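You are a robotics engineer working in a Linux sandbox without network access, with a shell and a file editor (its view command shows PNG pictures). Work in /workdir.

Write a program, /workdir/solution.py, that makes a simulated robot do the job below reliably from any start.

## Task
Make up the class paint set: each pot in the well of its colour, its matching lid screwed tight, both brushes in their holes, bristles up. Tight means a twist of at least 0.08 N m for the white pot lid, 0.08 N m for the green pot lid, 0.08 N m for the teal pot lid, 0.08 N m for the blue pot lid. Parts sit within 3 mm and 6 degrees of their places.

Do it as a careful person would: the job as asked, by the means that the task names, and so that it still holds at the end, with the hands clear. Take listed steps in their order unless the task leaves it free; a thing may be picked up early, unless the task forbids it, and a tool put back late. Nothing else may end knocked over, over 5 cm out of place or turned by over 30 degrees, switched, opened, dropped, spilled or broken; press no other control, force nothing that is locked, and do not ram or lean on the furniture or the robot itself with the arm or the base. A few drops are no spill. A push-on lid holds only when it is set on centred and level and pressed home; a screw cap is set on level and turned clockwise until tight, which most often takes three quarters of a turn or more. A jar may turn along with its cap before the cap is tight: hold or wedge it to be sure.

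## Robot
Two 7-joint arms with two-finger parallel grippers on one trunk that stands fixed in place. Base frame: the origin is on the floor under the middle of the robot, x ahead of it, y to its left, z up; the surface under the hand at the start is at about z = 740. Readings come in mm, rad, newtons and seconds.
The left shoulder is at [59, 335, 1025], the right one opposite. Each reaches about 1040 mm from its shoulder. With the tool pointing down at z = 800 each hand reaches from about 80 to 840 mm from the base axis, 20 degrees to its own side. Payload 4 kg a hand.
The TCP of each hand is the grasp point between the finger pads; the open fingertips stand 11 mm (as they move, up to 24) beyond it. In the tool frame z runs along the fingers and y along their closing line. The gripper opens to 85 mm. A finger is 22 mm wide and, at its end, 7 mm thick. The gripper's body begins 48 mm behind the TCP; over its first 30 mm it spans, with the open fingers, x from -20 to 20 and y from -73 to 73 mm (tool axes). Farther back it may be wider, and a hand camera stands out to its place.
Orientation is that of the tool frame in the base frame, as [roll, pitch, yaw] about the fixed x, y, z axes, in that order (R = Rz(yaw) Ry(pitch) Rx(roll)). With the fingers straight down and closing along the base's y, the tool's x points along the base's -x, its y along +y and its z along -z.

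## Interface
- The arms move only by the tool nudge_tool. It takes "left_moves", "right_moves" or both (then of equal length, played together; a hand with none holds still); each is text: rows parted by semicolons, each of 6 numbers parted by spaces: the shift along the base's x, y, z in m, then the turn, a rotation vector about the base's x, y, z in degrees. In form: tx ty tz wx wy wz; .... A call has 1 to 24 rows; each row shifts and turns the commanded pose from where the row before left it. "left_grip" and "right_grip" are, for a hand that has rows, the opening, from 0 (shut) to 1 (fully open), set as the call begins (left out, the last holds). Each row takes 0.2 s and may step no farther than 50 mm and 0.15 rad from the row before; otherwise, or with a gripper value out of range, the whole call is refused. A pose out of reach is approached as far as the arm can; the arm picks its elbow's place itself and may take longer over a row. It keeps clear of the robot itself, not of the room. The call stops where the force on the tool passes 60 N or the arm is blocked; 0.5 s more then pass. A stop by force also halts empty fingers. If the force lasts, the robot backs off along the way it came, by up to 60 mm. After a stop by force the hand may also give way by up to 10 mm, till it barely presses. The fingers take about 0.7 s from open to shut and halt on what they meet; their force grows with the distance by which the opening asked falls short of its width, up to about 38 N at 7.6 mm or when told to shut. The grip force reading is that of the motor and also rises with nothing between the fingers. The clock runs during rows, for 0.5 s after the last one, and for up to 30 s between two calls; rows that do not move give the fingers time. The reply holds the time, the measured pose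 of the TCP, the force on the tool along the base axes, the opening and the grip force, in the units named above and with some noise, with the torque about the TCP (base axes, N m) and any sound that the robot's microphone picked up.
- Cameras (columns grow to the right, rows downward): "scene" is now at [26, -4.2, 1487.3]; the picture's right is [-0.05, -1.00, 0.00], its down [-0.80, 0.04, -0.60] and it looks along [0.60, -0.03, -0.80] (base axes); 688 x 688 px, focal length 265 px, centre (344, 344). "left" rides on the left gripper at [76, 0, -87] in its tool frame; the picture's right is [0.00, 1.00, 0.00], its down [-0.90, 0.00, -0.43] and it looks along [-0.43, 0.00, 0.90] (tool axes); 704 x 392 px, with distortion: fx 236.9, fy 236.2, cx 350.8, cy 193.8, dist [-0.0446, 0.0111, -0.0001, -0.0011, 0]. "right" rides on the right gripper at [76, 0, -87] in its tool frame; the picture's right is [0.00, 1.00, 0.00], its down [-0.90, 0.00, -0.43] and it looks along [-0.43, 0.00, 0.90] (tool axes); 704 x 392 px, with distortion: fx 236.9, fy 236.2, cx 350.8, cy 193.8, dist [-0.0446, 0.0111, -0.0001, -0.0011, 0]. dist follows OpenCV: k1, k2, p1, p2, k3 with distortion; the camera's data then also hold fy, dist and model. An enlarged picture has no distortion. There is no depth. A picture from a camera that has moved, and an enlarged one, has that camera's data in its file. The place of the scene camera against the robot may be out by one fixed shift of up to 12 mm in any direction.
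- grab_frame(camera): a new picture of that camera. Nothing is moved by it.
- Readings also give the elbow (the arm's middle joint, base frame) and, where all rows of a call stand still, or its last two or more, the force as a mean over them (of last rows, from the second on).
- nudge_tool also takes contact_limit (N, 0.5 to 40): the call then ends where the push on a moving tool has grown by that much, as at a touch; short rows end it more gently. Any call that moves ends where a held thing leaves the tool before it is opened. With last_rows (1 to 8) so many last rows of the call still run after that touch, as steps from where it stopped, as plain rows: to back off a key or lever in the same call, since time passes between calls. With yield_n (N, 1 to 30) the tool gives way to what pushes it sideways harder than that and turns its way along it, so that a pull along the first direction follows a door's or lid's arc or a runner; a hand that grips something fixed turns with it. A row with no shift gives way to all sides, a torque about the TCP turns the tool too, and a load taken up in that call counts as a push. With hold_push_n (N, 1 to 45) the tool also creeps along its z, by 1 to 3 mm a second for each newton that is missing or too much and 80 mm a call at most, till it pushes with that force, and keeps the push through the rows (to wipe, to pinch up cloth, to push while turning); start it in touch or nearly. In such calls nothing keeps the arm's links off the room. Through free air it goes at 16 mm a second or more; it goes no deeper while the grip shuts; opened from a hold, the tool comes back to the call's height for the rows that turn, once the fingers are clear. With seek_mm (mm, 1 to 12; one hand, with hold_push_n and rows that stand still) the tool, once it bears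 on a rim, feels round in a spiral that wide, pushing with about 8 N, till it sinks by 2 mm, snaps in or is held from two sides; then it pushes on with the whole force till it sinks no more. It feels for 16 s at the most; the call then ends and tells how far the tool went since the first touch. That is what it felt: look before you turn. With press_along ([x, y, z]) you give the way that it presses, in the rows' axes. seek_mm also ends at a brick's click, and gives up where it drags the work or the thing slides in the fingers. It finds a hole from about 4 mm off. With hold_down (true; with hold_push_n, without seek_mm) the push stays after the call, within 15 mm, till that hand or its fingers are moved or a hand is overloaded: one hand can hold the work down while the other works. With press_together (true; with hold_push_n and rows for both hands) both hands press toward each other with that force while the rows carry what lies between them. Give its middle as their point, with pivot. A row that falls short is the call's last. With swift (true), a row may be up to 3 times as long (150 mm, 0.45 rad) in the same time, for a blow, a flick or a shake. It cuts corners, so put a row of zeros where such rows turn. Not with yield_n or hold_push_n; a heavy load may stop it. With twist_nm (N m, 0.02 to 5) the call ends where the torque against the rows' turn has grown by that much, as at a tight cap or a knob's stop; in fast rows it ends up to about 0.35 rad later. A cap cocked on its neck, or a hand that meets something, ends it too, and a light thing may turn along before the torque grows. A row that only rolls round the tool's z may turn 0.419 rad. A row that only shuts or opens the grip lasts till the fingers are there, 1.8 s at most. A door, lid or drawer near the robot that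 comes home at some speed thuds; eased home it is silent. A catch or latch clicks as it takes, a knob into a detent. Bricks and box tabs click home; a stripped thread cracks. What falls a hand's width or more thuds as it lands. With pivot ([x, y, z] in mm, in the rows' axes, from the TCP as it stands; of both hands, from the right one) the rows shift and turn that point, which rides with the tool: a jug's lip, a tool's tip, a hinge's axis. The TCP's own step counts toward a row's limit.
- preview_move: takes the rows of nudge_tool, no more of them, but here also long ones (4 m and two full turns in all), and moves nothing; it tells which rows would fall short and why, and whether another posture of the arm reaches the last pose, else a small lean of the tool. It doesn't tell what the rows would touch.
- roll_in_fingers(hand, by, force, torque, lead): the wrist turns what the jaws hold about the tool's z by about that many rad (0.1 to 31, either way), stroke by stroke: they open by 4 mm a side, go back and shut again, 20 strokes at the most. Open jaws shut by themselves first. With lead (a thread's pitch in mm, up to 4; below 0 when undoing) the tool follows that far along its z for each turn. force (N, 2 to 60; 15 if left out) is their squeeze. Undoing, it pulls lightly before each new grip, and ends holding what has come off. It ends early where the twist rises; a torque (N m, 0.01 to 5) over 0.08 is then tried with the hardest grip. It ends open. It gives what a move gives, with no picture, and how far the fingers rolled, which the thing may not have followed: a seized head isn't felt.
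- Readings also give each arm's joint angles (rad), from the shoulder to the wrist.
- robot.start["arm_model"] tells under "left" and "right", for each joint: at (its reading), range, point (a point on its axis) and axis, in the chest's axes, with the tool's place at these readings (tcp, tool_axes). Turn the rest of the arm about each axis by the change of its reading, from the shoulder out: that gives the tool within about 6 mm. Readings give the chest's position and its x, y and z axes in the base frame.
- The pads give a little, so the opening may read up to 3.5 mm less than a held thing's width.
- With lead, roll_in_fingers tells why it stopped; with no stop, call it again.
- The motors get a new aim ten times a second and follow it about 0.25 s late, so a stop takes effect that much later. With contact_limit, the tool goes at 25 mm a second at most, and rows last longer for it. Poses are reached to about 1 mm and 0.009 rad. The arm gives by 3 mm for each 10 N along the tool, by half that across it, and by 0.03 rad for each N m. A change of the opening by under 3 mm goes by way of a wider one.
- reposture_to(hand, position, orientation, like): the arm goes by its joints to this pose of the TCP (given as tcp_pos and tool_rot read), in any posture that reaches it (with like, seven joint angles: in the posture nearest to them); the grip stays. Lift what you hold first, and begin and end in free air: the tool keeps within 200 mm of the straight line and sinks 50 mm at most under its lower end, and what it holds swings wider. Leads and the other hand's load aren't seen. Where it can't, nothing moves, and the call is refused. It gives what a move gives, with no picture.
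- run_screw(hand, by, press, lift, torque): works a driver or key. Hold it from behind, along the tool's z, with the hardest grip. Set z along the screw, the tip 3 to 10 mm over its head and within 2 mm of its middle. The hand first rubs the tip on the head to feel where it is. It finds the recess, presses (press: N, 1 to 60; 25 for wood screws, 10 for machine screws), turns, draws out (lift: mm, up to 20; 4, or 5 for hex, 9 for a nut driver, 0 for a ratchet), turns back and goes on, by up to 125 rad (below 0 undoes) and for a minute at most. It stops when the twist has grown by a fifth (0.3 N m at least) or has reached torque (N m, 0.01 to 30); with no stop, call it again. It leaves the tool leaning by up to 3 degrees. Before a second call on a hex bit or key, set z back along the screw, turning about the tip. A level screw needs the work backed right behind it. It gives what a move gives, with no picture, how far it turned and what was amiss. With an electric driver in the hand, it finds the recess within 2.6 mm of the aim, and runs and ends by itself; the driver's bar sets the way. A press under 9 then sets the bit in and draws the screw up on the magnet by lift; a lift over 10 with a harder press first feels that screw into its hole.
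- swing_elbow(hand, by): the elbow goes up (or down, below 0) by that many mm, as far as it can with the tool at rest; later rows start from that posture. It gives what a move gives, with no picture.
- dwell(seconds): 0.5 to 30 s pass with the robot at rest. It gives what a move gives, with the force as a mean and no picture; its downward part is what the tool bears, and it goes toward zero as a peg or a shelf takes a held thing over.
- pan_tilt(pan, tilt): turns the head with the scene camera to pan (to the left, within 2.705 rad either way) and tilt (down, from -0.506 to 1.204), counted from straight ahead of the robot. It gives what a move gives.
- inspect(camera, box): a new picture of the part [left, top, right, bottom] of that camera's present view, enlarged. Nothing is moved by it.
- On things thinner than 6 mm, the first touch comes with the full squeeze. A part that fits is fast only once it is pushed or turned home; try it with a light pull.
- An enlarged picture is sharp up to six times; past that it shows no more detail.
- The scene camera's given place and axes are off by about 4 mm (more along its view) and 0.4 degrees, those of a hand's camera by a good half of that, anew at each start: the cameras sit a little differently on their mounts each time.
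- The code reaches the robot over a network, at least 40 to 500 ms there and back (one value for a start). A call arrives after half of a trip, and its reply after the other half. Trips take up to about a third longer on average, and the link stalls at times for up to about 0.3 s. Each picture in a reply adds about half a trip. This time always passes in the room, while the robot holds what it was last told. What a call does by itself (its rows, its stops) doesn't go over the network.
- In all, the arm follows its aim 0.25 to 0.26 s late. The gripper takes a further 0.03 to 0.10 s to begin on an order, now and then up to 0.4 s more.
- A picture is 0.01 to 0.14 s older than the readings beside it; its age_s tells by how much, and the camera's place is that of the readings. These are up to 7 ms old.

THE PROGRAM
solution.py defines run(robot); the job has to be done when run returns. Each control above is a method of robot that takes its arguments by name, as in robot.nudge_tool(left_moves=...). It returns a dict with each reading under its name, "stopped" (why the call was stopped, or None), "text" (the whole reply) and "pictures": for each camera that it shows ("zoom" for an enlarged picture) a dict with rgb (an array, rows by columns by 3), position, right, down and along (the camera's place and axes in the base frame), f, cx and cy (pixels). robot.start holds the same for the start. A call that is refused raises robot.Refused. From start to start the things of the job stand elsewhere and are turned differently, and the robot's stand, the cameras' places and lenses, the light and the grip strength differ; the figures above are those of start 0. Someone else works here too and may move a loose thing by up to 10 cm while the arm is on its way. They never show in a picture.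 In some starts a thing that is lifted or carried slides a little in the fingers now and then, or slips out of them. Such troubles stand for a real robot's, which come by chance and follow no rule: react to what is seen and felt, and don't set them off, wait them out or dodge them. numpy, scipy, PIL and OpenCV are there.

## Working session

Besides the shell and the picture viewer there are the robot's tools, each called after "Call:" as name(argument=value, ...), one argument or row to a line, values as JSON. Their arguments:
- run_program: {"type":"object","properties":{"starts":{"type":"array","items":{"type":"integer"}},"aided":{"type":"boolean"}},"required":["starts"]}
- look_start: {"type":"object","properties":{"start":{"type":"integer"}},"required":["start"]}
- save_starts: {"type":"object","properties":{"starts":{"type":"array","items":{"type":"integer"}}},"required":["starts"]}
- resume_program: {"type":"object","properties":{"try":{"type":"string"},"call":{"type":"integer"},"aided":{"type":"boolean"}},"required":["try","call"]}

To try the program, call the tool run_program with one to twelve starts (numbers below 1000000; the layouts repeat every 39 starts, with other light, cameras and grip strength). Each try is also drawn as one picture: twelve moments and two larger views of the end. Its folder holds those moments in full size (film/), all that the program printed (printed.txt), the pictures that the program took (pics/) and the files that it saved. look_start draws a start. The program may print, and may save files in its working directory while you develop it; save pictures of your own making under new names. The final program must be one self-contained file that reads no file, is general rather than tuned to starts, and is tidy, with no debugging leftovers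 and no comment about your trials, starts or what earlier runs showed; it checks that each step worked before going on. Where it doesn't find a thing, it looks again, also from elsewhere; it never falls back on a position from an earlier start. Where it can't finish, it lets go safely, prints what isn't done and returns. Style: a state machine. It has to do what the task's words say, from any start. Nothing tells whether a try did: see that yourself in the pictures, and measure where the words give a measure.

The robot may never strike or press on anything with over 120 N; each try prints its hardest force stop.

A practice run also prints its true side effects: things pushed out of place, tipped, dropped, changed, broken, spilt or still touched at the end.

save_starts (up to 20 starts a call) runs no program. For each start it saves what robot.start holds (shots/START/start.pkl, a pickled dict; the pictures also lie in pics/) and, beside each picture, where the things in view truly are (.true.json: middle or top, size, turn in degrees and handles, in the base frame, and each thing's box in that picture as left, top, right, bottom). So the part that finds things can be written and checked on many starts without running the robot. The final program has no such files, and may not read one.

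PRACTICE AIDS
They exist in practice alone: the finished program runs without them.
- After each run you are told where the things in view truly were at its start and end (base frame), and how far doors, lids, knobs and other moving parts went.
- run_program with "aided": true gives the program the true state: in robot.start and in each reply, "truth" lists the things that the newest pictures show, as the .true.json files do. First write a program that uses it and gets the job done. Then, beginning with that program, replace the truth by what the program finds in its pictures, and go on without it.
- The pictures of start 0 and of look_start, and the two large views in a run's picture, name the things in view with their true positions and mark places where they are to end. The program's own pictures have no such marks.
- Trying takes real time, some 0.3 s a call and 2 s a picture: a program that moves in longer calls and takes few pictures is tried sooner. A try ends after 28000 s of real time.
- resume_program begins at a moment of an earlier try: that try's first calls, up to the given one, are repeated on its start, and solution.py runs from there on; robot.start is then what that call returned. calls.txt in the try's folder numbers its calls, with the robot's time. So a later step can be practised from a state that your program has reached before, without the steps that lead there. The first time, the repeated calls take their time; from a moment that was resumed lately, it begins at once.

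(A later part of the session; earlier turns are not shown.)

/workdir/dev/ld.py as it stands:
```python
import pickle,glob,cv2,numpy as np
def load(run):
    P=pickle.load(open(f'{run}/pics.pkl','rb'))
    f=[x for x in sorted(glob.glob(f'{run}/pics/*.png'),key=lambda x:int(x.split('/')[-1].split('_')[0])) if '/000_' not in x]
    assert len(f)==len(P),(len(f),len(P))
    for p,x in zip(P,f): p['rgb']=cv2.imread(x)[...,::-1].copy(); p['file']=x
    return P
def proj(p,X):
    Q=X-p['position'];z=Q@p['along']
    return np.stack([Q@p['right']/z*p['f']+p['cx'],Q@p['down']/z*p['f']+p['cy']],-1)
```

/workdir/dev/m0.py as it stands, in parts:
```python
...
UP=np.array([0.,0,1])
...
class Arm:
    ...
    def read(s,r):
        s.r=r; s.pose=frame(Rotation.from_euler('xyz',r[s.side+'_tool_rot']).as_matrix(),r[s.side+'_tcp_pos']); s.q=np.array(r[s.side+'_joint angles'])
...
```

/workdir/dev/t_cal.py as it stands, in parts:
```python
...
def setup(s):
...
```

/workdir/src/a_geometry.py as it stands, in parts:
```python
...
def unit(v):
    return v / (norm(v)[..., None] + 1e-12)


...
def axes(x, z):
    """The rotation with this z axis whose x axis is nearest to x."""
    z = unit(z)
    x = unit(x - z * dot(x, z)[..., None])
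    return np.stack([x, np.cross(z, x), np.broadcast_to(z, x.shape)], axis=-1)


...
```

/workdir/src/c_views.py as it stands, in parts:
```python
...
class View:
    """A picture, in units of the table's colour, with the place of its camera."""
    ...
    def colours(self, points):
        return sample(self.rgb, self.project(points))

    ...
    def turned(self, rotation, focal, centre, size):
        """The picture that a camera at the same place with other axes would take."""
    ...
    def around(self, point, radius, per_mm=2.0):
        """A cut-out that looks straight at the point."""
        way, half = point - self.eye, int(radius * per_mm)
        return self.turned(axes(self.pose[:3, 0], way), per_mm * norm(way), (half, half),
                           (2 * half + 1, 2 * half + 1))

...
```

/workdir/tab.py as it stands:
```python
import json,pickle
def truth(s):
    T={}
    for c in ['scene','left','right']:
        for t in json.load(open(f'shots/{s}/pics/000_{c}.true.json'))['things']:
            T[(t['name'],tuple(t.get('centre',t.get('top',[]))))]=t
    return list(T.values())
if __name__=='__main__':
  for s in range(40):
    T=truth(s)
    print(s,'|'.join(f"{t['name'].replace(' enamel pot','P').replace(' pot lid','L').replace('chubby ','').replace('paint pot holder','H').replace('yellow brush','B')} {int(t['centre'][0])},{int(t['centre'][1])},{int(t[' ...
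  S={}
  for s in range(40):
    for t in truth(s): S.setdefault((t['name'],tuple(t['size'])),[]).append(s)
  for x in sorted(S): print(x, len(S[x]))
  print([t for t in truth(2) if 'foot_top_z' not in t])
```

```bash
cd /workdir && cat dev/m0.py dev/collect.py; ls runs; ls shots | wc -l
```

```text
import numpy as np, pickle, time
from scipy.spatial.transform import Rotation
UP=np.array([0.,0,1])
def unit(v): return v/(np.linalg.norm(v,axis=-1,keepdims=True)+1e-12)
def turn(v): return Rotation.from_rotvec(v).as_matrix()
def frame(R,p):
    T=np.eye(4);T[:3,:3]=R;T[:3,3]=p;return T
def axes(x,z):
    z=unit(np.asarray(z,float));x=unit(x-z*np.dot(x,z));return np.column_stack([x,np.cross(z,x),z])
LOG=[]
class Arm:
    def __init__(s,robot,side):
        s.robot,s.side=robot,side; s.sign=1 if side=='left' else -1
        s.shoulder=np.array([60,330*s.sign,1025.]); s.read(robot.start); s.aim=s.pose.copy()
    def read(s,r):
        s.r=r; s.pose=frame(Rotation.from_euler('xyz',r[s.side+'_tool_rot']).as_matrix(),r[s.side+'_tcp_pos']); s.q=np.array(r[s.side+'_joint angles'])
    def forearm(s,p,z):
        w=p-309.5*z-s.shoulder;d=min(np.linalg.norm(w),734);u=unit(w);n=unit(UP-u*u[2])
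        c=(d*d+314.4**2-420.8**2)/(2*d*314.4)
        return u*c-n*np.sqrt(max(1-c*c,0))
    def roll(s,T):
        f=s.forearm(T[:3,3],T[:3,2]); return np.arctan2(-f@T[:3,1],f@T[:3,0])
    def at(s,p,z=-UP,roll=0.):
        p=np.array(p,float);z=unit(np.array(z,float))
        return frame(axes(s.forearm(p,z),z)@turn([0,0,roll]),p)
    def legs(s,A,B):
        a,b=s.roll(A),s.roll(B);n=int(abs(b-a)/1.2)+1
        return [s.at(A[:3,3]*(1-t)+B[:3,3]*t,A[:3,2]*(1-t)+B[:3,2]*t,a+(b-a)*t) for t in np.arange(1,n)/n]+[B]
    def go(s,B,grip=None,step=45,**k):
        P=s.legs(s.aim,B);rows=[]
        for A,C in zip([s.aim]+P,P):
            d=C[:3,3]-A[:3,3];w=Rotation.from_matrix(C[:3,:3]@A[:3,:3].T).as_rotvec()
            n=int(max(np.linalg.norm(d)/step,np.linalg.norm(w)/.145))+1
            rows+=[np.r_[d/n/1000,np.degrees(w/n)]]*n
        rows.append(np.zeros(6))
        for i in range(0,len(rows),24):
            a={s.side+'_moves':'; '.join(' '.join('%.6f'%x for x in r) for r in rows[i:i+24])}
            if grip is not None: a[s.side+'_grip']=grip/85
            q0=s.q
            s.read(s.robot.nudge_tool(**a,**k))
            LOG.append((s.side,q0,rows[i:i+24],s.q,s.pose,B))
            if s.r['stopped'] or 'out of reach' in s.r['text']:
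                print(s.side,'short',s.r['stopped'],[v for k,v in s.r.items() if 'reach' in k],B[:3,3]); s.aim=s.pose.copy(); return False
        s.aim=B.copy(); return True
    def park(s): s.go(s.at([330,480*s.sign,1040]))
    def over(s,X,side,z=960):
        out=unit((X-s.shoulder)*[1,1,0]);p=X+np.cross(UP,out)*side-out*50;p[2]=z
        v=(p-s.shoulder)*[1,1,0];d=np.linalg.norm(v)
        lean=np.arcsin(max(d-660,0)/309.5)
        return s.at(p,unit(v)*np.sin(lean)-UP*np.cos(lean))
PICS=[]
def zoom(robot,arm,P,times,tag=''):
    cam=arm.side if arm else 'scene'
    c=robot.start['pictures'][cam];H,W=c['rgb'].shape[:2]
    if cam=='scene': pos=c['position'];A=np.array([c['right'],c['down'],c['along']])
    else:
        R=arm.pose[:3,:3];pos=arm.pose[:3,3]+R@[76,0,-87];A=np.array([[0,1,0],[-.902,0,-.4316],[-.4316,0,.902]])@R.T
    q=A@(np.array(P)-pos);u=c['f']*q[0]/q[2]+c['cx'];v=c['f']*q[1]/q[2]+c['cy'];h=H/2/times;w=W/2/times
    u=np.clip(u,w,W-w);v=np.clip(v,h,H-h)
    r=robot.inspect(camera=cam,box=[int(round(x)) for x in (u-w,v-h,u+w,v+h)])
    p=dict(r['pictures']['zoom']);p.update(cam=cam,tag=tag,truth=r.get('truth'),tool=arm.pose.copy() if arm else None,opening=arm.r[cam+'_opening'] if arm else None);PICS.append(p);return p
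def save():
    pickle.dump([{k:v for k,v in p.items() if k!='rgb'} for p in PICS],open('pics.pkl','wb'));pickle.dump(LOG,open('log.pkl','wb'))
def run(robot):
    t0=time.time()
    L,R=Arm(robot,'left'),Arm(robot,'right')
    L.park();R.park()
    f=robot.start['pictures']['scene']['f'];T={}
    for y in [400,0,-400]:
        for t in zoom(robot,None,[590,y,750],1250/f,'survey')['truth']: T[t['name'],tuple(t['centre'])]=t
    T=list(T.values())
    H=np.array([t for t in T if 'holder' in t['name']][0]['centre'])+[0,0,14]
    for a in (L,R):
        out=unit((H-a.shoulder)*[1,1,0]);tan=np.cross(UP,out);d=np.linalg.norm((H-a.shoulder)[:2])
        c=H-out*max(d-620,30);c[2]=960
        for roll,side in [(-1.5,1),(0,0),(1.5,-1)]:
            a.go(a.at(c+tan*side*20,-UP+tan*side*.12,roll)); zoom(robot,a,H,1.6,'holder')
        for t in sorted(T,key=lambda t:t['centre'][1]*a.sign):
            if ('enamel' in t['name'] if a is L else ('pot lid' in t['name'] or 'brush' in t['name'])):
                X=np.array(t['centre'])
                for side in (-80*a.sign,80*a.sign):
                    a.go(a.over(X,side)); zoom(robot,a,X,2.2 if 'brush' in t['name'] else 3.5,t['name'])['target']=t
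        a.park()
    save(); print(L.q,R.q,round(time.time()-t0))
002_start1
004_start0
005_start23
006_start0
007_start0
008_start21
009_start10
009_start14
009_start20
009_start21
009_start22
009_start27
009_start29
009_start31
009_start34
009_start35
009_start36
009_start7
010_start21
40
```

```bash
cd /workdir && python tab.py | head -40 | cut -c1-420; python -c "
from tab import truth
for t in truth(7): print(t)
"
```

```text
0 H 598,-80,754 y-90|whiteP 469,42,766|greenP 716,173,778|tealP 711,32,766|blueP 564,347,766|B 658,-410,821|B 657,-340,821|whiteL 443,-19,746|greenL 495,-118,746|tealL 466,-262,746|blueL 713,-104,746
1 H 534,12,754 y166|whiteP 650,223,778|greenP 505,384,766|tealP 457,156,766|blueP 561,317,778|B 688,-345,821|B 688,-275,821|whiteL 471,-281,746|greenL 672,-448,746|tealL 498,-417,756 TILT42|blueL 605,-187,746
2 H 589,-6,754 y-92|whiteP 476,99,766|greenP 624,346,778|tealP 688,265,778|blueP 445,390,758 TILT90|B 688,-295,821|B 688,-225,821|whiteL 714,45,746|greenL 509,-192,764|tealL 450,-286,746|blueL 544,-410,746|teal t-shirt 869,404,777|cream shirt basket 863,390,770
3 H 598,70,754 y-90|whiteP 448,104,766|greenP 645,344,778|tealP 518,454,778|blueP 701,88,766|B 699,-240,821|B 704,-171,821|whiteL 466,19,746|greenL 732,-136,764|tealL 447,-192,746|blueL 507,-116,757 TILT47
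4 H 560,63,754 y13|whiteP 522,453,766|greenP 514,372,766|tealP 585,335,778|blueP 541,212,766|B 738,-245,821|B 738,-175,821|whiteL 743,-126,764|greenL 492,-290,746|tealL 747,-338,746|blueL 659,-364,746 TILT180
5 H 559,44,754 y-5|whiteP 752,330,778|greenP 783,236,766|tealP 499,183,766|blueP 515,376,766|B 753,-251,821|B 760,-181,821|whiteL 671,-219,764|greenL 551,-357,746|tealL 718,-73,746 TILT180|blueL 541,-251,746
6 H 655,53,754 y-88|whiteP 508,74,766|greenP 760,396,778|tealP 485,386,758 TILT90|blueP 767,162,766|B 738,-245,821|B 738,-175,821|whiteL 584,-341,746|greenL 693,-271,764|tealL 762,-46,746|blueL 506,-62,746
7 H 520,-2,754 y149|whiteP 785,111,758 TILT90|greenP 549,286,778|tealP 563,343,778|blueP 489,201,758 TILT90|B 702,-353,821|B 701,-283,821|whiteL 656,-279,764|greenL 635,-444,757 TILT90|tealL 685,-395,764|blueL 515,-428,756 TILT44
8 H 475,53,754 y156|whiteP 732,95,766|greenP 573,303,778|tealP 515,401,778|blueP 752,312,758 TILT90|B 693,-267,821|B 698,-198,821|whiteL 682,-40,746|greenL 651,-250,764|tealL 752,-326,746 TILT180|blueL 609,-319,764
9 H 535,-53,754 y-169|whiteP 733,84,766|greenP 598,58,758 TILT90|tealP 629,333,766|blueP 547,177,778|B 715,-405,821|B 713,-335,821|whiteL 482,-492,746|greenL 533,-445,764|tealL 738,-225,746|blueL 675,-286,764|orange t-shirt 867,-459,781|grey shirt basket 863,-450,770
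10 H 645,63,754 y-89|whiteP 657,419,778|greenP 754,159,766|tealP 591,484,766|blueP 534,80,766|B 698,-252,821|B 708,-183,821|whiteL 737,-266,757 TILT47|greenL 692,-141,764|tealL 698,-344,746|blueL 500,4,746
11 H 648,70,754 y-90|whiteP 544,108,766|greenP 510,249,766|tealP 749,390,778|blueP 763,138,766|B 737,-251,821|B 745,-182,821|whiteL 775,18,746|greenL 575,-139,764|tealL 596,-240,764|blueL 501,-208,746
12 H 492,61,754 y-135|whiteP 502,198,758 TILT90|greenP 712,69,766|tealP 692,318,778|blueP 526,484,766|B 686,-266,821|B 693,-197,821|whiteL 711,-337,756 TILT45|greenL 447,-161,746|tealL 534,-348,746|blueL 626,-322,764|orange t-shirt 867,-308,781
13 H 461,-76,754 y112|whiteP 454,223,766|greenP 608,310,778|tealP 662,11,766|blueP 744,217,758 TILT90|B 688,-409,821|B 682,-340,821|whiteL 629,-532,746 TILT180|greenL 620,-149,746|tealL 538,-392,764|blueL 550,-452,764
14 H 578,-24,754 y172|whiteP 478,349,772 TILT20|greenP 685,158,766|tealP 456,311,758 TILT90|blueP 564,404,778|B 657,-329,821|B 666,-260,821|whiteL 485,-418,746 TILT180|greenL 623,-150,746 TILT180|tealL 517,-237,764|blueL 613,111,746|orange t-shirt 867,-359,781
15 H 604,71,754 y16|whiteP 620,424,778|greenP 664,249,778|tealP 504,313,766|blueP 587,355,778|B 720,-247,821|B 712,-177,821|whiteL 561,-188,764|greenL 633,-281,764|tealL 516,-141,756 TILT46|blueL 706,-358,746 TILT180
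16 H 522,-85,754 y-45|whiteP 608,239,778|greenP 572,336,766|tealP 690,326,766|blueP 745,110,778|B 738,-395,821|B 738,-325,821|whiteL 575,-315,764|greenL 527,-493,746|tealL 773,-457,757 TILT48|blueL 596,-406,764
17 H 505,95,754 y15|whiteP 453,342,758 TILT90|greenP 564,336,778|tealP 580,425,778|blueP 677,478,778|B 688,-195,821|B 688,-125,821|whiteL 531,-136,764|greenL 622,-229,764|tealL 693,-38,746|blueL 567,-305,746|orange t-shirt 867,-259,781|grey shirt basket 863,-250,770
18 H 612,25,754 y8|whiteP 737,334,778|greenP 562,265,758 TILT90|tealP 816,158,766|blueP 571,434,766|B 777,-294,821|B 764,-225,821|whiteL 658,-199,764|greenL 598,-232,764|tealL 742,-156,756 TILT41|blueL 634,-413,746
19 H 669,22,754 y-108|whiteP 691,219,778|greenP 779,472,758 TILT90|tealP 615,276,778|blueP 649,462,758 TILT90|B 733,-316,821|B 731,-246,821|whiteL 508,11,746|greenL 637,-332,764|tealL 521,-72,746|blueL 523,-300,746
20 H 472,87,754 y176|whiteP 641,312,778|greenP 712,148,766|tealP 743,303,770 TILT25|blueP 585,438,766|B 688,-295,821|B 688,-225,821|whiteL 719,-362,756 TILT46|greenL 601,-154,756 TILT46|tealL 551,-80,746|blueL 599,-408,746
21 H 595,25,754 y-87|whiteP 471,100,766|greenP 443,345,758 TILT90|tealP 638,375,778|blueP 743,469,758 TILT90|B 656,-318,821|B 659,-248,821|whiteL 602,-195,764|greenL 540,-361,764|tealL 719,-19,746|blueL 442,-23,746
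22 H 598,20,754 y-90|whiteP 689,321,778|greenP 698,381,778|tealP 598,325,778|blueP 719,-56,766|B 688,-295,821|B 688,-225,821|whiteL 439,77,746|greenL 723,-145,746|tealL 613,-154,756 TILT43|blueL 594,-395,746|orange t-shirt 867,-358,781|grey shirt basket 863,-350,770
23 H 649,25,754 y-72|whiteP 496,116,766|greenP 447,392,758 TILT90|tealP 604,395,778|blueP 720,450,758 TILT90|B 658,-297,821|B 665,-227,821|whiteL 463,-347,756 TILT45|greenL 568,-287,764|tealL 443,-59,746|blueL 628,-409,746 TILT180
24 H 592,12,754 y-79|whiteP 450,41,766|greenP 649,177,758 TILT90|tealP 493,429,766|blueP 624,437,766|B 704,-323,821|B 706,-253,821|whiteL 706,-369,764|greenL 719,-112,746|tealL 460,-265,746|blueL 580,-431,746 TILT180
25 H 595,74,754 y51|whiteP 638,514,758 TILT90|greenP 568,434,778|tealP 509,303,766|blueP 701,266,778|B 750,-243,821|B 754,-173,821|whiteL 543,-165,746|greenL 674,-147,764|tealL 552,-343,746|blueL 740,-123,764
26 H 585,-1,754 y-177|whiteP 518,148,766|greenP 661,338,778|tealP 663,174,766|blueP 789,386,758 TILT90|B 738,-295,821|B 738,-225,821|whiteL 786,-245,746|greenL 671,-334,764|tealL 500,-213,746|blueL 626,-211,764
27 H 640,-93,754 y-87|whiteP 682,241,778|greenP 526,60,766|tealP 797,92,758 TILT90|blueP 570,288,778|B 741,-413,821|B 750,-343,821|whiteL 589,-476,756 TILT44|greenL 503,-243,746|tealL 498,-398,746|blueL 744,-180,746
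28 H 495,77,754 y137|whiteP 629,504,758 TILT90|greenP 502,400,778|tealP 540,342,778|blueP 638,212,758 TILT90|B 714,-253,821|B 706,-184,821|whiteL 460,-110,746|greenL 541,-326,764|tealL 569,-213,764|blueL 697,-113,756 TILT44|orange t-shirt 867,-308,781
29 H 574,-80,754 y-160|whiteP 675,336,766|greenP 457,306,758 TILT90|tealP 570,144,778|blueP 440,82,758 TILT90|B 661,-398,821|B 662,-328,821|whiteL 692,-266,756 TILT42|greenL 660,-504,746 TILT180|tealL 478,-382,764|blueL 606,-380,764
30 H 608,34,754 y-100|whiteP 556,336,778|greenP 702,240,778|tealP 584,392,778|blueP 467,180,766|B 691,-292,821|B 680,-223,821|whiteL 479,-64,746|greenL 644,-256,764|tealL 446,-354,746|blueL 548,-365,764
31 H 645,-47,754 y178|whiteP 745,104,766|greenP 819,322,778|tealP 548,221,766|blueP 672,248,778|B 733,-374,821|B 766,-312,821|whiteL 680,-346,764|greenL 586,-279,764|tealL 742,-218,756 TILT44|blueL 688,-189,756 TILT46
32 H 563,-75,754 y-7|whiteP 447,260,758 TILT90|greenP 712,202,778|tealP 440,86,766|blueP 521,163,778|B 657,-390,821|B 661,-320,821|whiteL 701,-344,756 TILT44|greenL 522,-314,764|tealL 680,-464,756 TILT43|blueL 592,-490,746
33 H 619,-14,754 y171|whiteP 570,282,778|greenP 499,315,758 TILT90|tealP 605,391,778|blueP 492,198,758 TILT90|B 749,-301,821|B 756,-231,821|whiteL 768,-193,764|greenL 680,-416,746 TILT180|tealL 602,-413,746|blueL 631,-270,764
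34 H 598,-80,754 y-90|whiteP 672,81,770 TILT42|greenP 713,295,778|tealP 479,-25,766|blueP 446,98,766|B 698,-399,821|B 703,-329,821|whiteL 727,-67,746|greenL 638,-307,764|tealL 755,-459,758 TILT124|blueL 446,-280,746
35 H 575,48,754 y6|whiteP 744,389,758 TILT90|greenP 590,248,778|tealP 439,222,758 TILT90|blueP 526,439,770 TILT25|B 688,-295,821|B 688,-225,821|whiteL 536,-134,746|greenL 557,-394,746|tealL 479,-179,746|blueL 607,-249,764
36 H 541,70,754 y7|whiteP 447,259,758 TILT90|greenP 713,227,778|tealP 648,173,768 TILT57|blueP 637,436,766|B 692,-303,821|B 695,-233,821|whiteL 665,-133,746|greenL 601,-61,746|tealL 570,-236,764|blueL 560,-415,746
37 H 592,6,754 y-99|whiteP 605,378,778|greenP 620,266,778|tealP 449,292,766|blueP 598,178,758 TILT90|B 676,-301,821|B 661,-232,821|whiteL 517,-416,756 TILT46|greenL 728,-75,746|tealL 693,-354,764|blueL 441,-111,746
38 H 598,20,754 y-90|whiteP 727,97,766|greenP 640,189,758 TILT90|tealP 611,328,778|blueP 484,186,766|B 707,-309,821|B 714,-239,821|whiteL 446,-66,746|greenL 475,-127,746|tealL 576,-317,764|blueL 695,-18,746
39 H 598,-80,754 y-90|whiteP 469,42,766|greenP 716,173,778|tealP 711,32,766|blueP 564,347,766|B 658,-410,821|B 657,-340,821|whiteL 443,-19,746|greenL 495,-118,746|tealL 466,-262,746|blueL 713,-104,746
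{'name': 'paint pot holder', 'centre': [520.0, -2.0, 754.0], 'size': [280.0, 130.0, 28.0], 'yaw': 149.0, 'tilt': 0, 'foot_top_z': [740.0, 768.0], 'box': [433, 68, 620, 248]}
{'name': 'white enamel pot', 'centre': [785.0, 111.0, 758.0], 'size': [36.0, 36.0, 52.0], 'yaw': 27.0, 'tilt': 90, 'foot_top_z': [740.0, 776.0], 'box': [515, 270, 549, 298]}
{'name': 'green enamel pot', 'centre': [549.0, 286.0, 778.0], 'size': [36.0, 36.0, 52.0], 'yaw': -36.0, 'tilt': 0, 'foot_top_z': [752.0, 804.0], 'box': [652, 174, 711, 208]}
{'name': 'teal enamel pot', 'centre': [563.0, 343.0, 778.0], 'size': [36.0, 36.0, 52.0], 'yaw': 91.0, 'tilt': 0, 'foot_top_z': [752.0, 804.0], 'box': [691, 185, 711, 213]}
{'name': 'blue enamel pot', 'centre': [489.0, 201.0, 758.0], 'size': [36.0, 36.0, 52.0], 'yaw': -89.0, 'tilt': 90, 'foot_top_z': [740.0, 776.0], 'box': [614, 138, 668, 173]}
{'name': 'chubby yellow brush', 'centre': [702.0, -353.0, 821.0], 'size': [12.0, 12.0, 150.0], 'yaw': -89.0, 'tilt': 0, 'foot_top_z': [746.0, 896.0], 'box': [305, 253, 321, 317]}
{'name': 'chubby yellow brush', 'centre': [701.0, -283.0, 821.0], 'size': [12.0, 12.0, 150.0], 'yaw': -89.0, 'tilt': 0, 'foot_top_z': [746.0, 896.0], 'box': [350, 253, 357, 317]}
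{'name': 'white pot lid', 'centre': [656.0, -279.0, 764.0], 'size': [34.0, 34.0, 13.0], 'yaw': -104.0, 'tilt': 0, 'foot_top_z': [758.0, 771.0], 'box': [347, 230, 365, 248]}
{'name': 'green pot lid', 'centre': [635.0, -444.0, 757.0], 'size': [34.0, 34.0, 13.0], 'yaw': 10.0, 'tilt': 90, 'foot_top_z': [740.0, 774.0], 'box': [261, 218, 275, 236]}
{'name': 'teal pot lid', 'centre': [685.0, -395.0, 764.0], 'size': [34.0, 34.0, 13.0], 'yaw': 18.0, 'tilt': 0, 'foot_top_z': [758.0, 771.0], 'box': [287, 242, 305, 259]}
{'name': 'blue pot lid', 'centre': [515.0, -428.0, 756.0], 'size': [34.0, 34.0, 13.0], 'yaw': 142.0, 'tilt': 44, 'foot_top_z': [740.0, 773.0], 'box': [258, 156, 277, 178]}
{'name': 'lid board', 'centre': [622.0, -325.0, 749.0], 'size': [200.0, 220.0, 18.0], 'yaw': -89.0, 'tilt': 0, 'foot_top_z': [740.0, 758.0], 'box': [270, 161, 388, 267]}
{'name': 'pot board', 'centre': [658.0, 255.0, 746.0], 'size': [200.0, 220.0, 12.0], 'yaw': -90.0, 'tilt': 0, 'foot_top_z': [740.0, 752.0], 'box': [548, 183, 687, 277]}Traceback (most recent call last):
  File "/workdir/tab.py", line 14, in <module>
    for t in truth(s): S.setdefault((t['name'],tuple(t['size'])),[]).append(s)
                                                     ~^^^^^^^^
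KeyError: 'size'
```

View /workdir/start0/pics/000_scene.png

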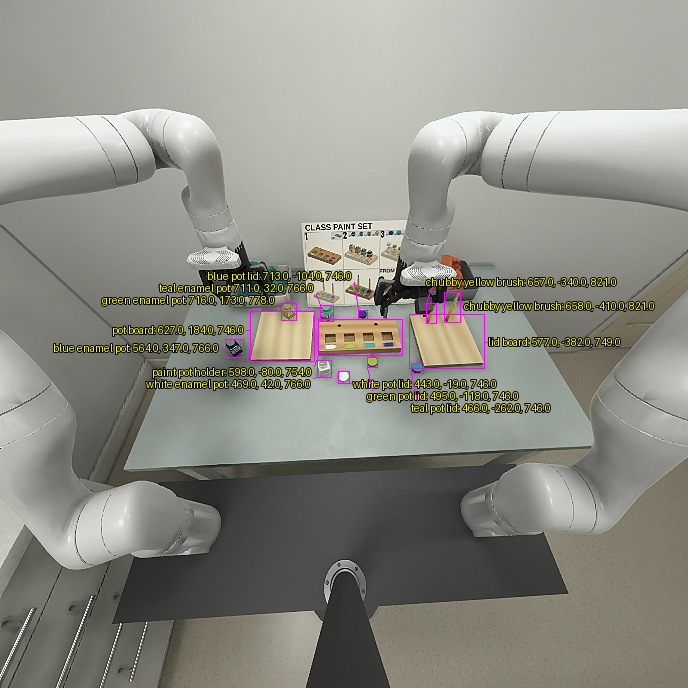

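```bash
cd /workdir && cat > src/d_finding.py <<'EOF'
def mosaic(views):
    """Joins pictures from one place into one that looks straight down at the table."""
    eye, per_mm = views[0].eye, 1.5
    centre = ((BOUNDS[1, 1] - eye[1]) * per_mm, (BOUNDS[1, 0] - eye[0]) * per_mm)
    size = tuple(int(length * per_mm) for length in (BOUNDS[1] - BOUNDS[0])[::-1])
    tiles = [view.turned(axes(-Y, -UP), per_mm * (eye[2] - TABLE_Z), centre, size) for view in views]
    for tile in tiles[1:]:
        np.copyto(tiles[0].rgb, tile.rgb, where=tiles[0].rgb == 0)
    return tiles[0]
BOUNDS = np.array([[280, -680], [1000, 680]])
EOF
cat > dev/t3.py <<'EOF'
exec(open('dev/t_cal.py').read().split("if __name__")[0])
exec(open('src/d_finding.py').read())
ims=[]
for s in [7,14,27,34]:
    P,C,th,V=setup(s)
    m=mosaic([V[1],V[0],V[2]])
    ims.append(cv2.resize(np.clip(m.rgb*130,0,255).astype(np.uint8)[...,::-1],None,fx=.47,fy=.47,interpolation=cv2.INTER_AREA))
cv2.imwrite('v/a.png',np.vstack([np.hstack(ims[:2]),np.hstack(ims[2:])]))
EOF
python dev/t3.py
```

```text
7 [-0.51  0.04] 0.01 [ 1.29  6.03  8.35 -0.04  0.1   0.27] [-1.05  3.77  0.77 -0.11 -0.1   0.38] [ 0.13  0.37  0.64 -0.17  0.    0.02] [0.85 0.94 0.93 0.65 0.94 0.81]
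14 [ 0.71 -0.3 ] 0.6 [ 7.12  4.08  0.07 -0.17 -0.28 -0.4 ] [-0.06 -0.08  3.91  0.06  0.3  -0.34] [ 0.88  0.12 -0.11 -0.14  0.09 -0.56] [0.93 0.95 0.87 0.73 0.96 0.95]
27 [-0.07 -0.17] -0.39 [-4.86  5.8  -2.65 -0.11 -0.07  0.6 ] [ 2.72 -2.9  -3.34  0.   -0.29  0.23] [ 0.03 -1.87  3.88 -0.05  0.01  0.46] [0.9  0.95 0.91 0.94 0.96 0.92]
34 [-0.27 -0.32] 0.09 [  4.   -28.     6.04  -2.09   0.22  -0.57] [-3.97 -1.21  0.74  0.17  0.13  0.12] [ 0.64  1.22  1.87  0.21 -0.19 -0.13] [0.7  0.78 0.8  0.86 0.95 0.93]
```

View /workdir/v/a.png

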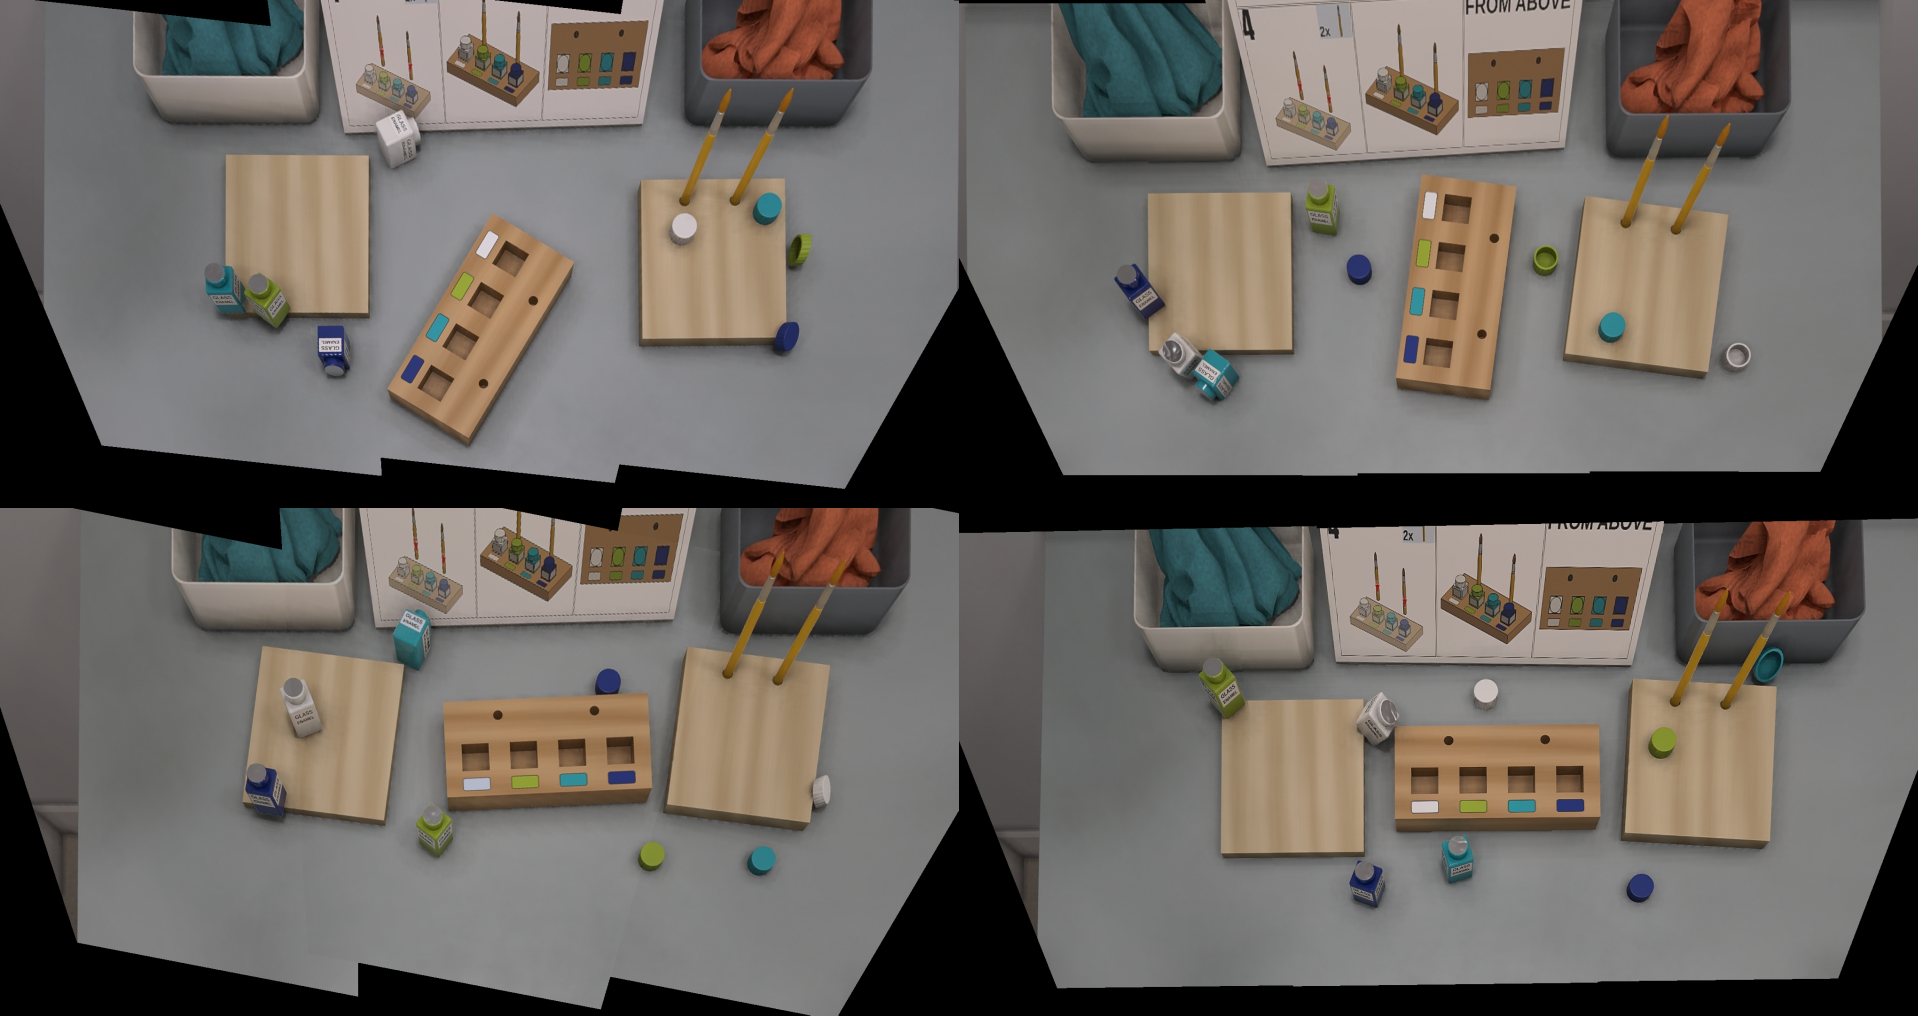

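```bash
cd /workdir && python -c "
from tab import truth
for s in (0,2,9,14,22):
  for t in truth(s):
    if 'leaf' in t['name'] or 'basket' in t['name'] or 'shirt' in t['name']: print(s,t)
"
cat > dev/t4.py <<'EOF'
exec(open('dev/t_cal.py').read().split("if __name__")[0])
ims=[];br=[]
for s in [7,14,36]:
    P,C,th,V=setup(s)
    row=[]
    for p in P:
        if 'target' in p:
            v=View.of(C[p['cam']],p);c=np.array(p['target']['centre'])
            if 'brush' in p['tag']:
                if s==7: br.append(p['rgb'][...,::-1])
            else: row.append(np.clip(v.around(c,47,2.5).rgb*120,0,255).astype(np.uint8)[...,::-1])
    ims+=[np.hstack(row[:8])]
im=np.vstack(ims);b=np.hstack(br[:3])[:,:im.shape[1]]
cv2.imwrite('v/a.png',np.vstack([im,b]))
EOF
python dev/t4.py
```

```text
2 {'name': 'teal t-shirt', 'centre': [869.0, 404.0, 777.0], 'corners': [[799.0, 489.0, 753.0], [813.0, 341.0, 765.0], [940.0, 315.0, 750.0], [904.0, 480.0, 747.0]], 'top_z': 859.0, 'own_corners': [[804.0, 402.0, 745.0], [858.0, 396.0, 746.0], [905.0, 305.0, 745.0], [816.0, 477.0, 745.0]], 'lies_open': 0.18, 'neck': [936.0, 392.0, 746.0], 'box': [552, 290, 626, 347]}
2 {'name': 'cream shirt basket', 'centre': [863.0, 390.0, 770.0], 'size': [226.0, 186.0, 60.0], 'yaw': -90.0, 'tilt': 0, 'foot_top_z': [740.0, 800.0], 'box': [524, 271, 643, 323]}
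9 {'name': 'orange t-shirt', 'centre': [867.0, -459.0, 781.0], 'corners': [[778.0, -441.0, 746.0], [833.0, -548.0, 767.0], [949.0, -507.0, 793.0], [844.0, -347.0, 751.0]], 'top_z': 864.0, 'own_corners': [[849.0, -490.0, 745.0], [855.0, -431.0, 746.0], [838.0, -363.0, 745.0], [902.0, -522.0, 745.0]], 'lies_open': 0.16, 'neck': [860.0, -425.0, 802.0], 'box': [245, 288, 345, 372]}
9 {'name': 'grey shirt basket', 'centre': [863.0, -450.0, 770.0], 'size': [226.0, 186.0, 60.0], 'yaw': -90.0, 'tilt': 0, 'foot_top_z': [740.0, 800.0], 'box': [231, 263, 349, 355]}
9 {'name': 'leaflet', 'centre': [873.0, -86.0, 873.0], 'size': [420.0, 193.0, 265.0], 'yaw': -91.0, 'tilt': 0, 'foot_top_z': [740.0, 1005.0], 'box': [366, 261, 661, 397]}
14 {'name': 'orange t-shirt', 'centre': [867.0, -359.0, 781.0], 'corners': [[778.0, -341.0, 746.0], [833.0, -448.0, 767.0], [949.0, -407.0, 793.0], [844.0, -247.0, 751.0]], 'top_z': 864.0, 'own_corners': [[849.0, -390.0, 745.0], [855.0, -331.0, 746.0], [838.0, -263.0, 745.0], [902.0, -422.0, 745.0]], 'lies_open': 0.16, 'neck': [860.0, -325.0, 802.0], 'box': [233, 305, 329, 377]}
22 {'name': 'orange t-shirt', 'centre': [867.0, -358.0, 781.0], 'corners': [[778.0, -340.0, 746.0], [833.0, -448.0, 767.0], [949.0, -407.0, 793.0], [844.0, -246.0, 751.0]], 'top_z': 864.0, 'own_corners': [[849.0, -390.0, 745.0], [856.0, -330.0, 746.0], [838.0, -262.0, 745.0], [902.0, -422.0, 745.0]], 'lies_open': 0.16, 'neck': [860.0, -325.0, 802.0], 'box': [289, 293, 394, 365]}
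22 {'name': 'grey shirt basket', 'centre': [863.0, -350.0, 770.0], 'size': [226.0, 186.0, 60.0], 'yaw': -90.0, 'tilt': 0, 'foot_top_z': [740.0, 800.0], 'box': [272, 268, 407, 357]}
22 {'name': 'leaflet', 'centre': [874.0, 22.0, 873.0], 'size': [420.0, 193.0, 265.0], 'yaw': -89.0, 'tilt': 0, 'foot_top_z': [740.0, 1005.0], 'box': [413, 266, 717, 397]}
7 [-0.51  0.04] 0.01 [ 1.29  6.03  8.35 -0.04  0.1   0.27] [-1.05  3.77  0.77 -0.11 -0.1   0.38] [ 0.13  0.37  0.64 -0.17  0.    0.02] [0.85 0.94 0.93 0.65 0.94 0.81]
14 [ 0.71 -0.3 ] 0.6 [ 7.12  4.08  0.07 -0.17 -0.28 -0.4 ] [-0.06 -0.08  3.91  0.06  0.3  -0.34] [ 0.88  0.12 -0.11 -0.14  0.09 -0.56] [0.93 0.95 0.87 0.73 0.96 0.95]
36 [ 0.84 -0.36] -0.44 [-11.89 -44.81   4.19  -3.51   0.8    0.11] [ 2.58 -0.71  3.22 -0.07 -0.37  0.6 ] [-0.76  0.59  8.    0.02 -0.09  0.57] [0.92 0.95 0.88 0.63 0.96 0.85]
```

View /workdir/v/a.png

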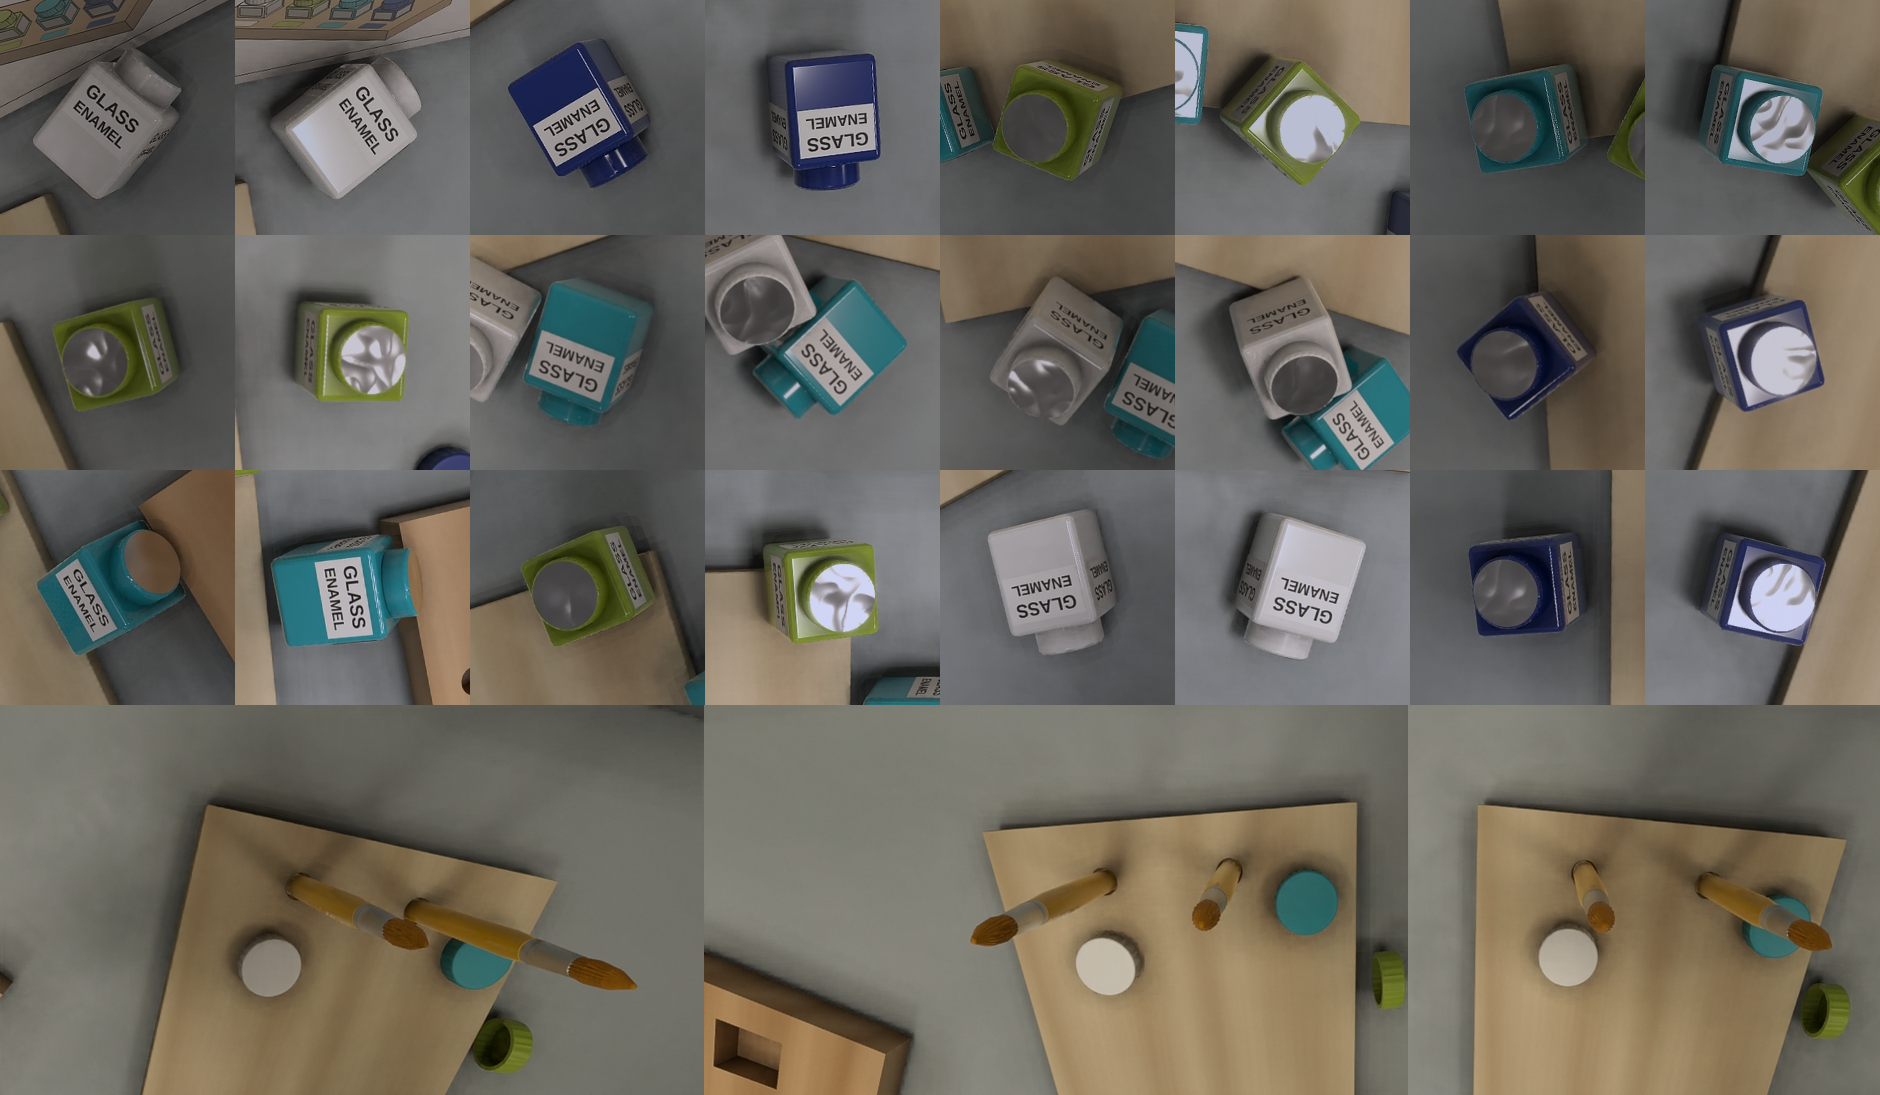

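```bash
cd /workdir && cat > dev/t4.py <<'EOF'
exec(open('dev/t_cal.py').read().split("if __name__")[0])
ims=[]
for s in [7,14]:
    P,C,th,V=setup(s)
    n=0
    for p in P:
        if 'target' in p and 'brush' in p['tag']:
          n+=1
          if n>2: break
          for v in (View.of(C[p['cam']],p),V[2])[:n]:
            c=np.array(p['target']['centre']);side=unit(np.cross(UP,v.eye-c))
            pts=c+np.arange(-10,10,.125)[:,None,None]*side+np.arange(-80,80,.125)[None,:,None]*UP
            im=np.clip(v.colours(pts)*130,0,255).astype(np.uint8)[...,::-1].copy()
            for z in range(-70,80,10): im[:8,(z+80)*8]=255; cv2.putText(im,str(z),((z+80)*8-8,20),0,.4,(255,255,255))
            im[32,::8]=im[128,::8]=(0,0,255)
            ims.append(im)
cv2.imwrite('v/a.png',np.vstack(ims))
EOF
python dev/t4.py >/dev/null
```

```text
(no output)
```

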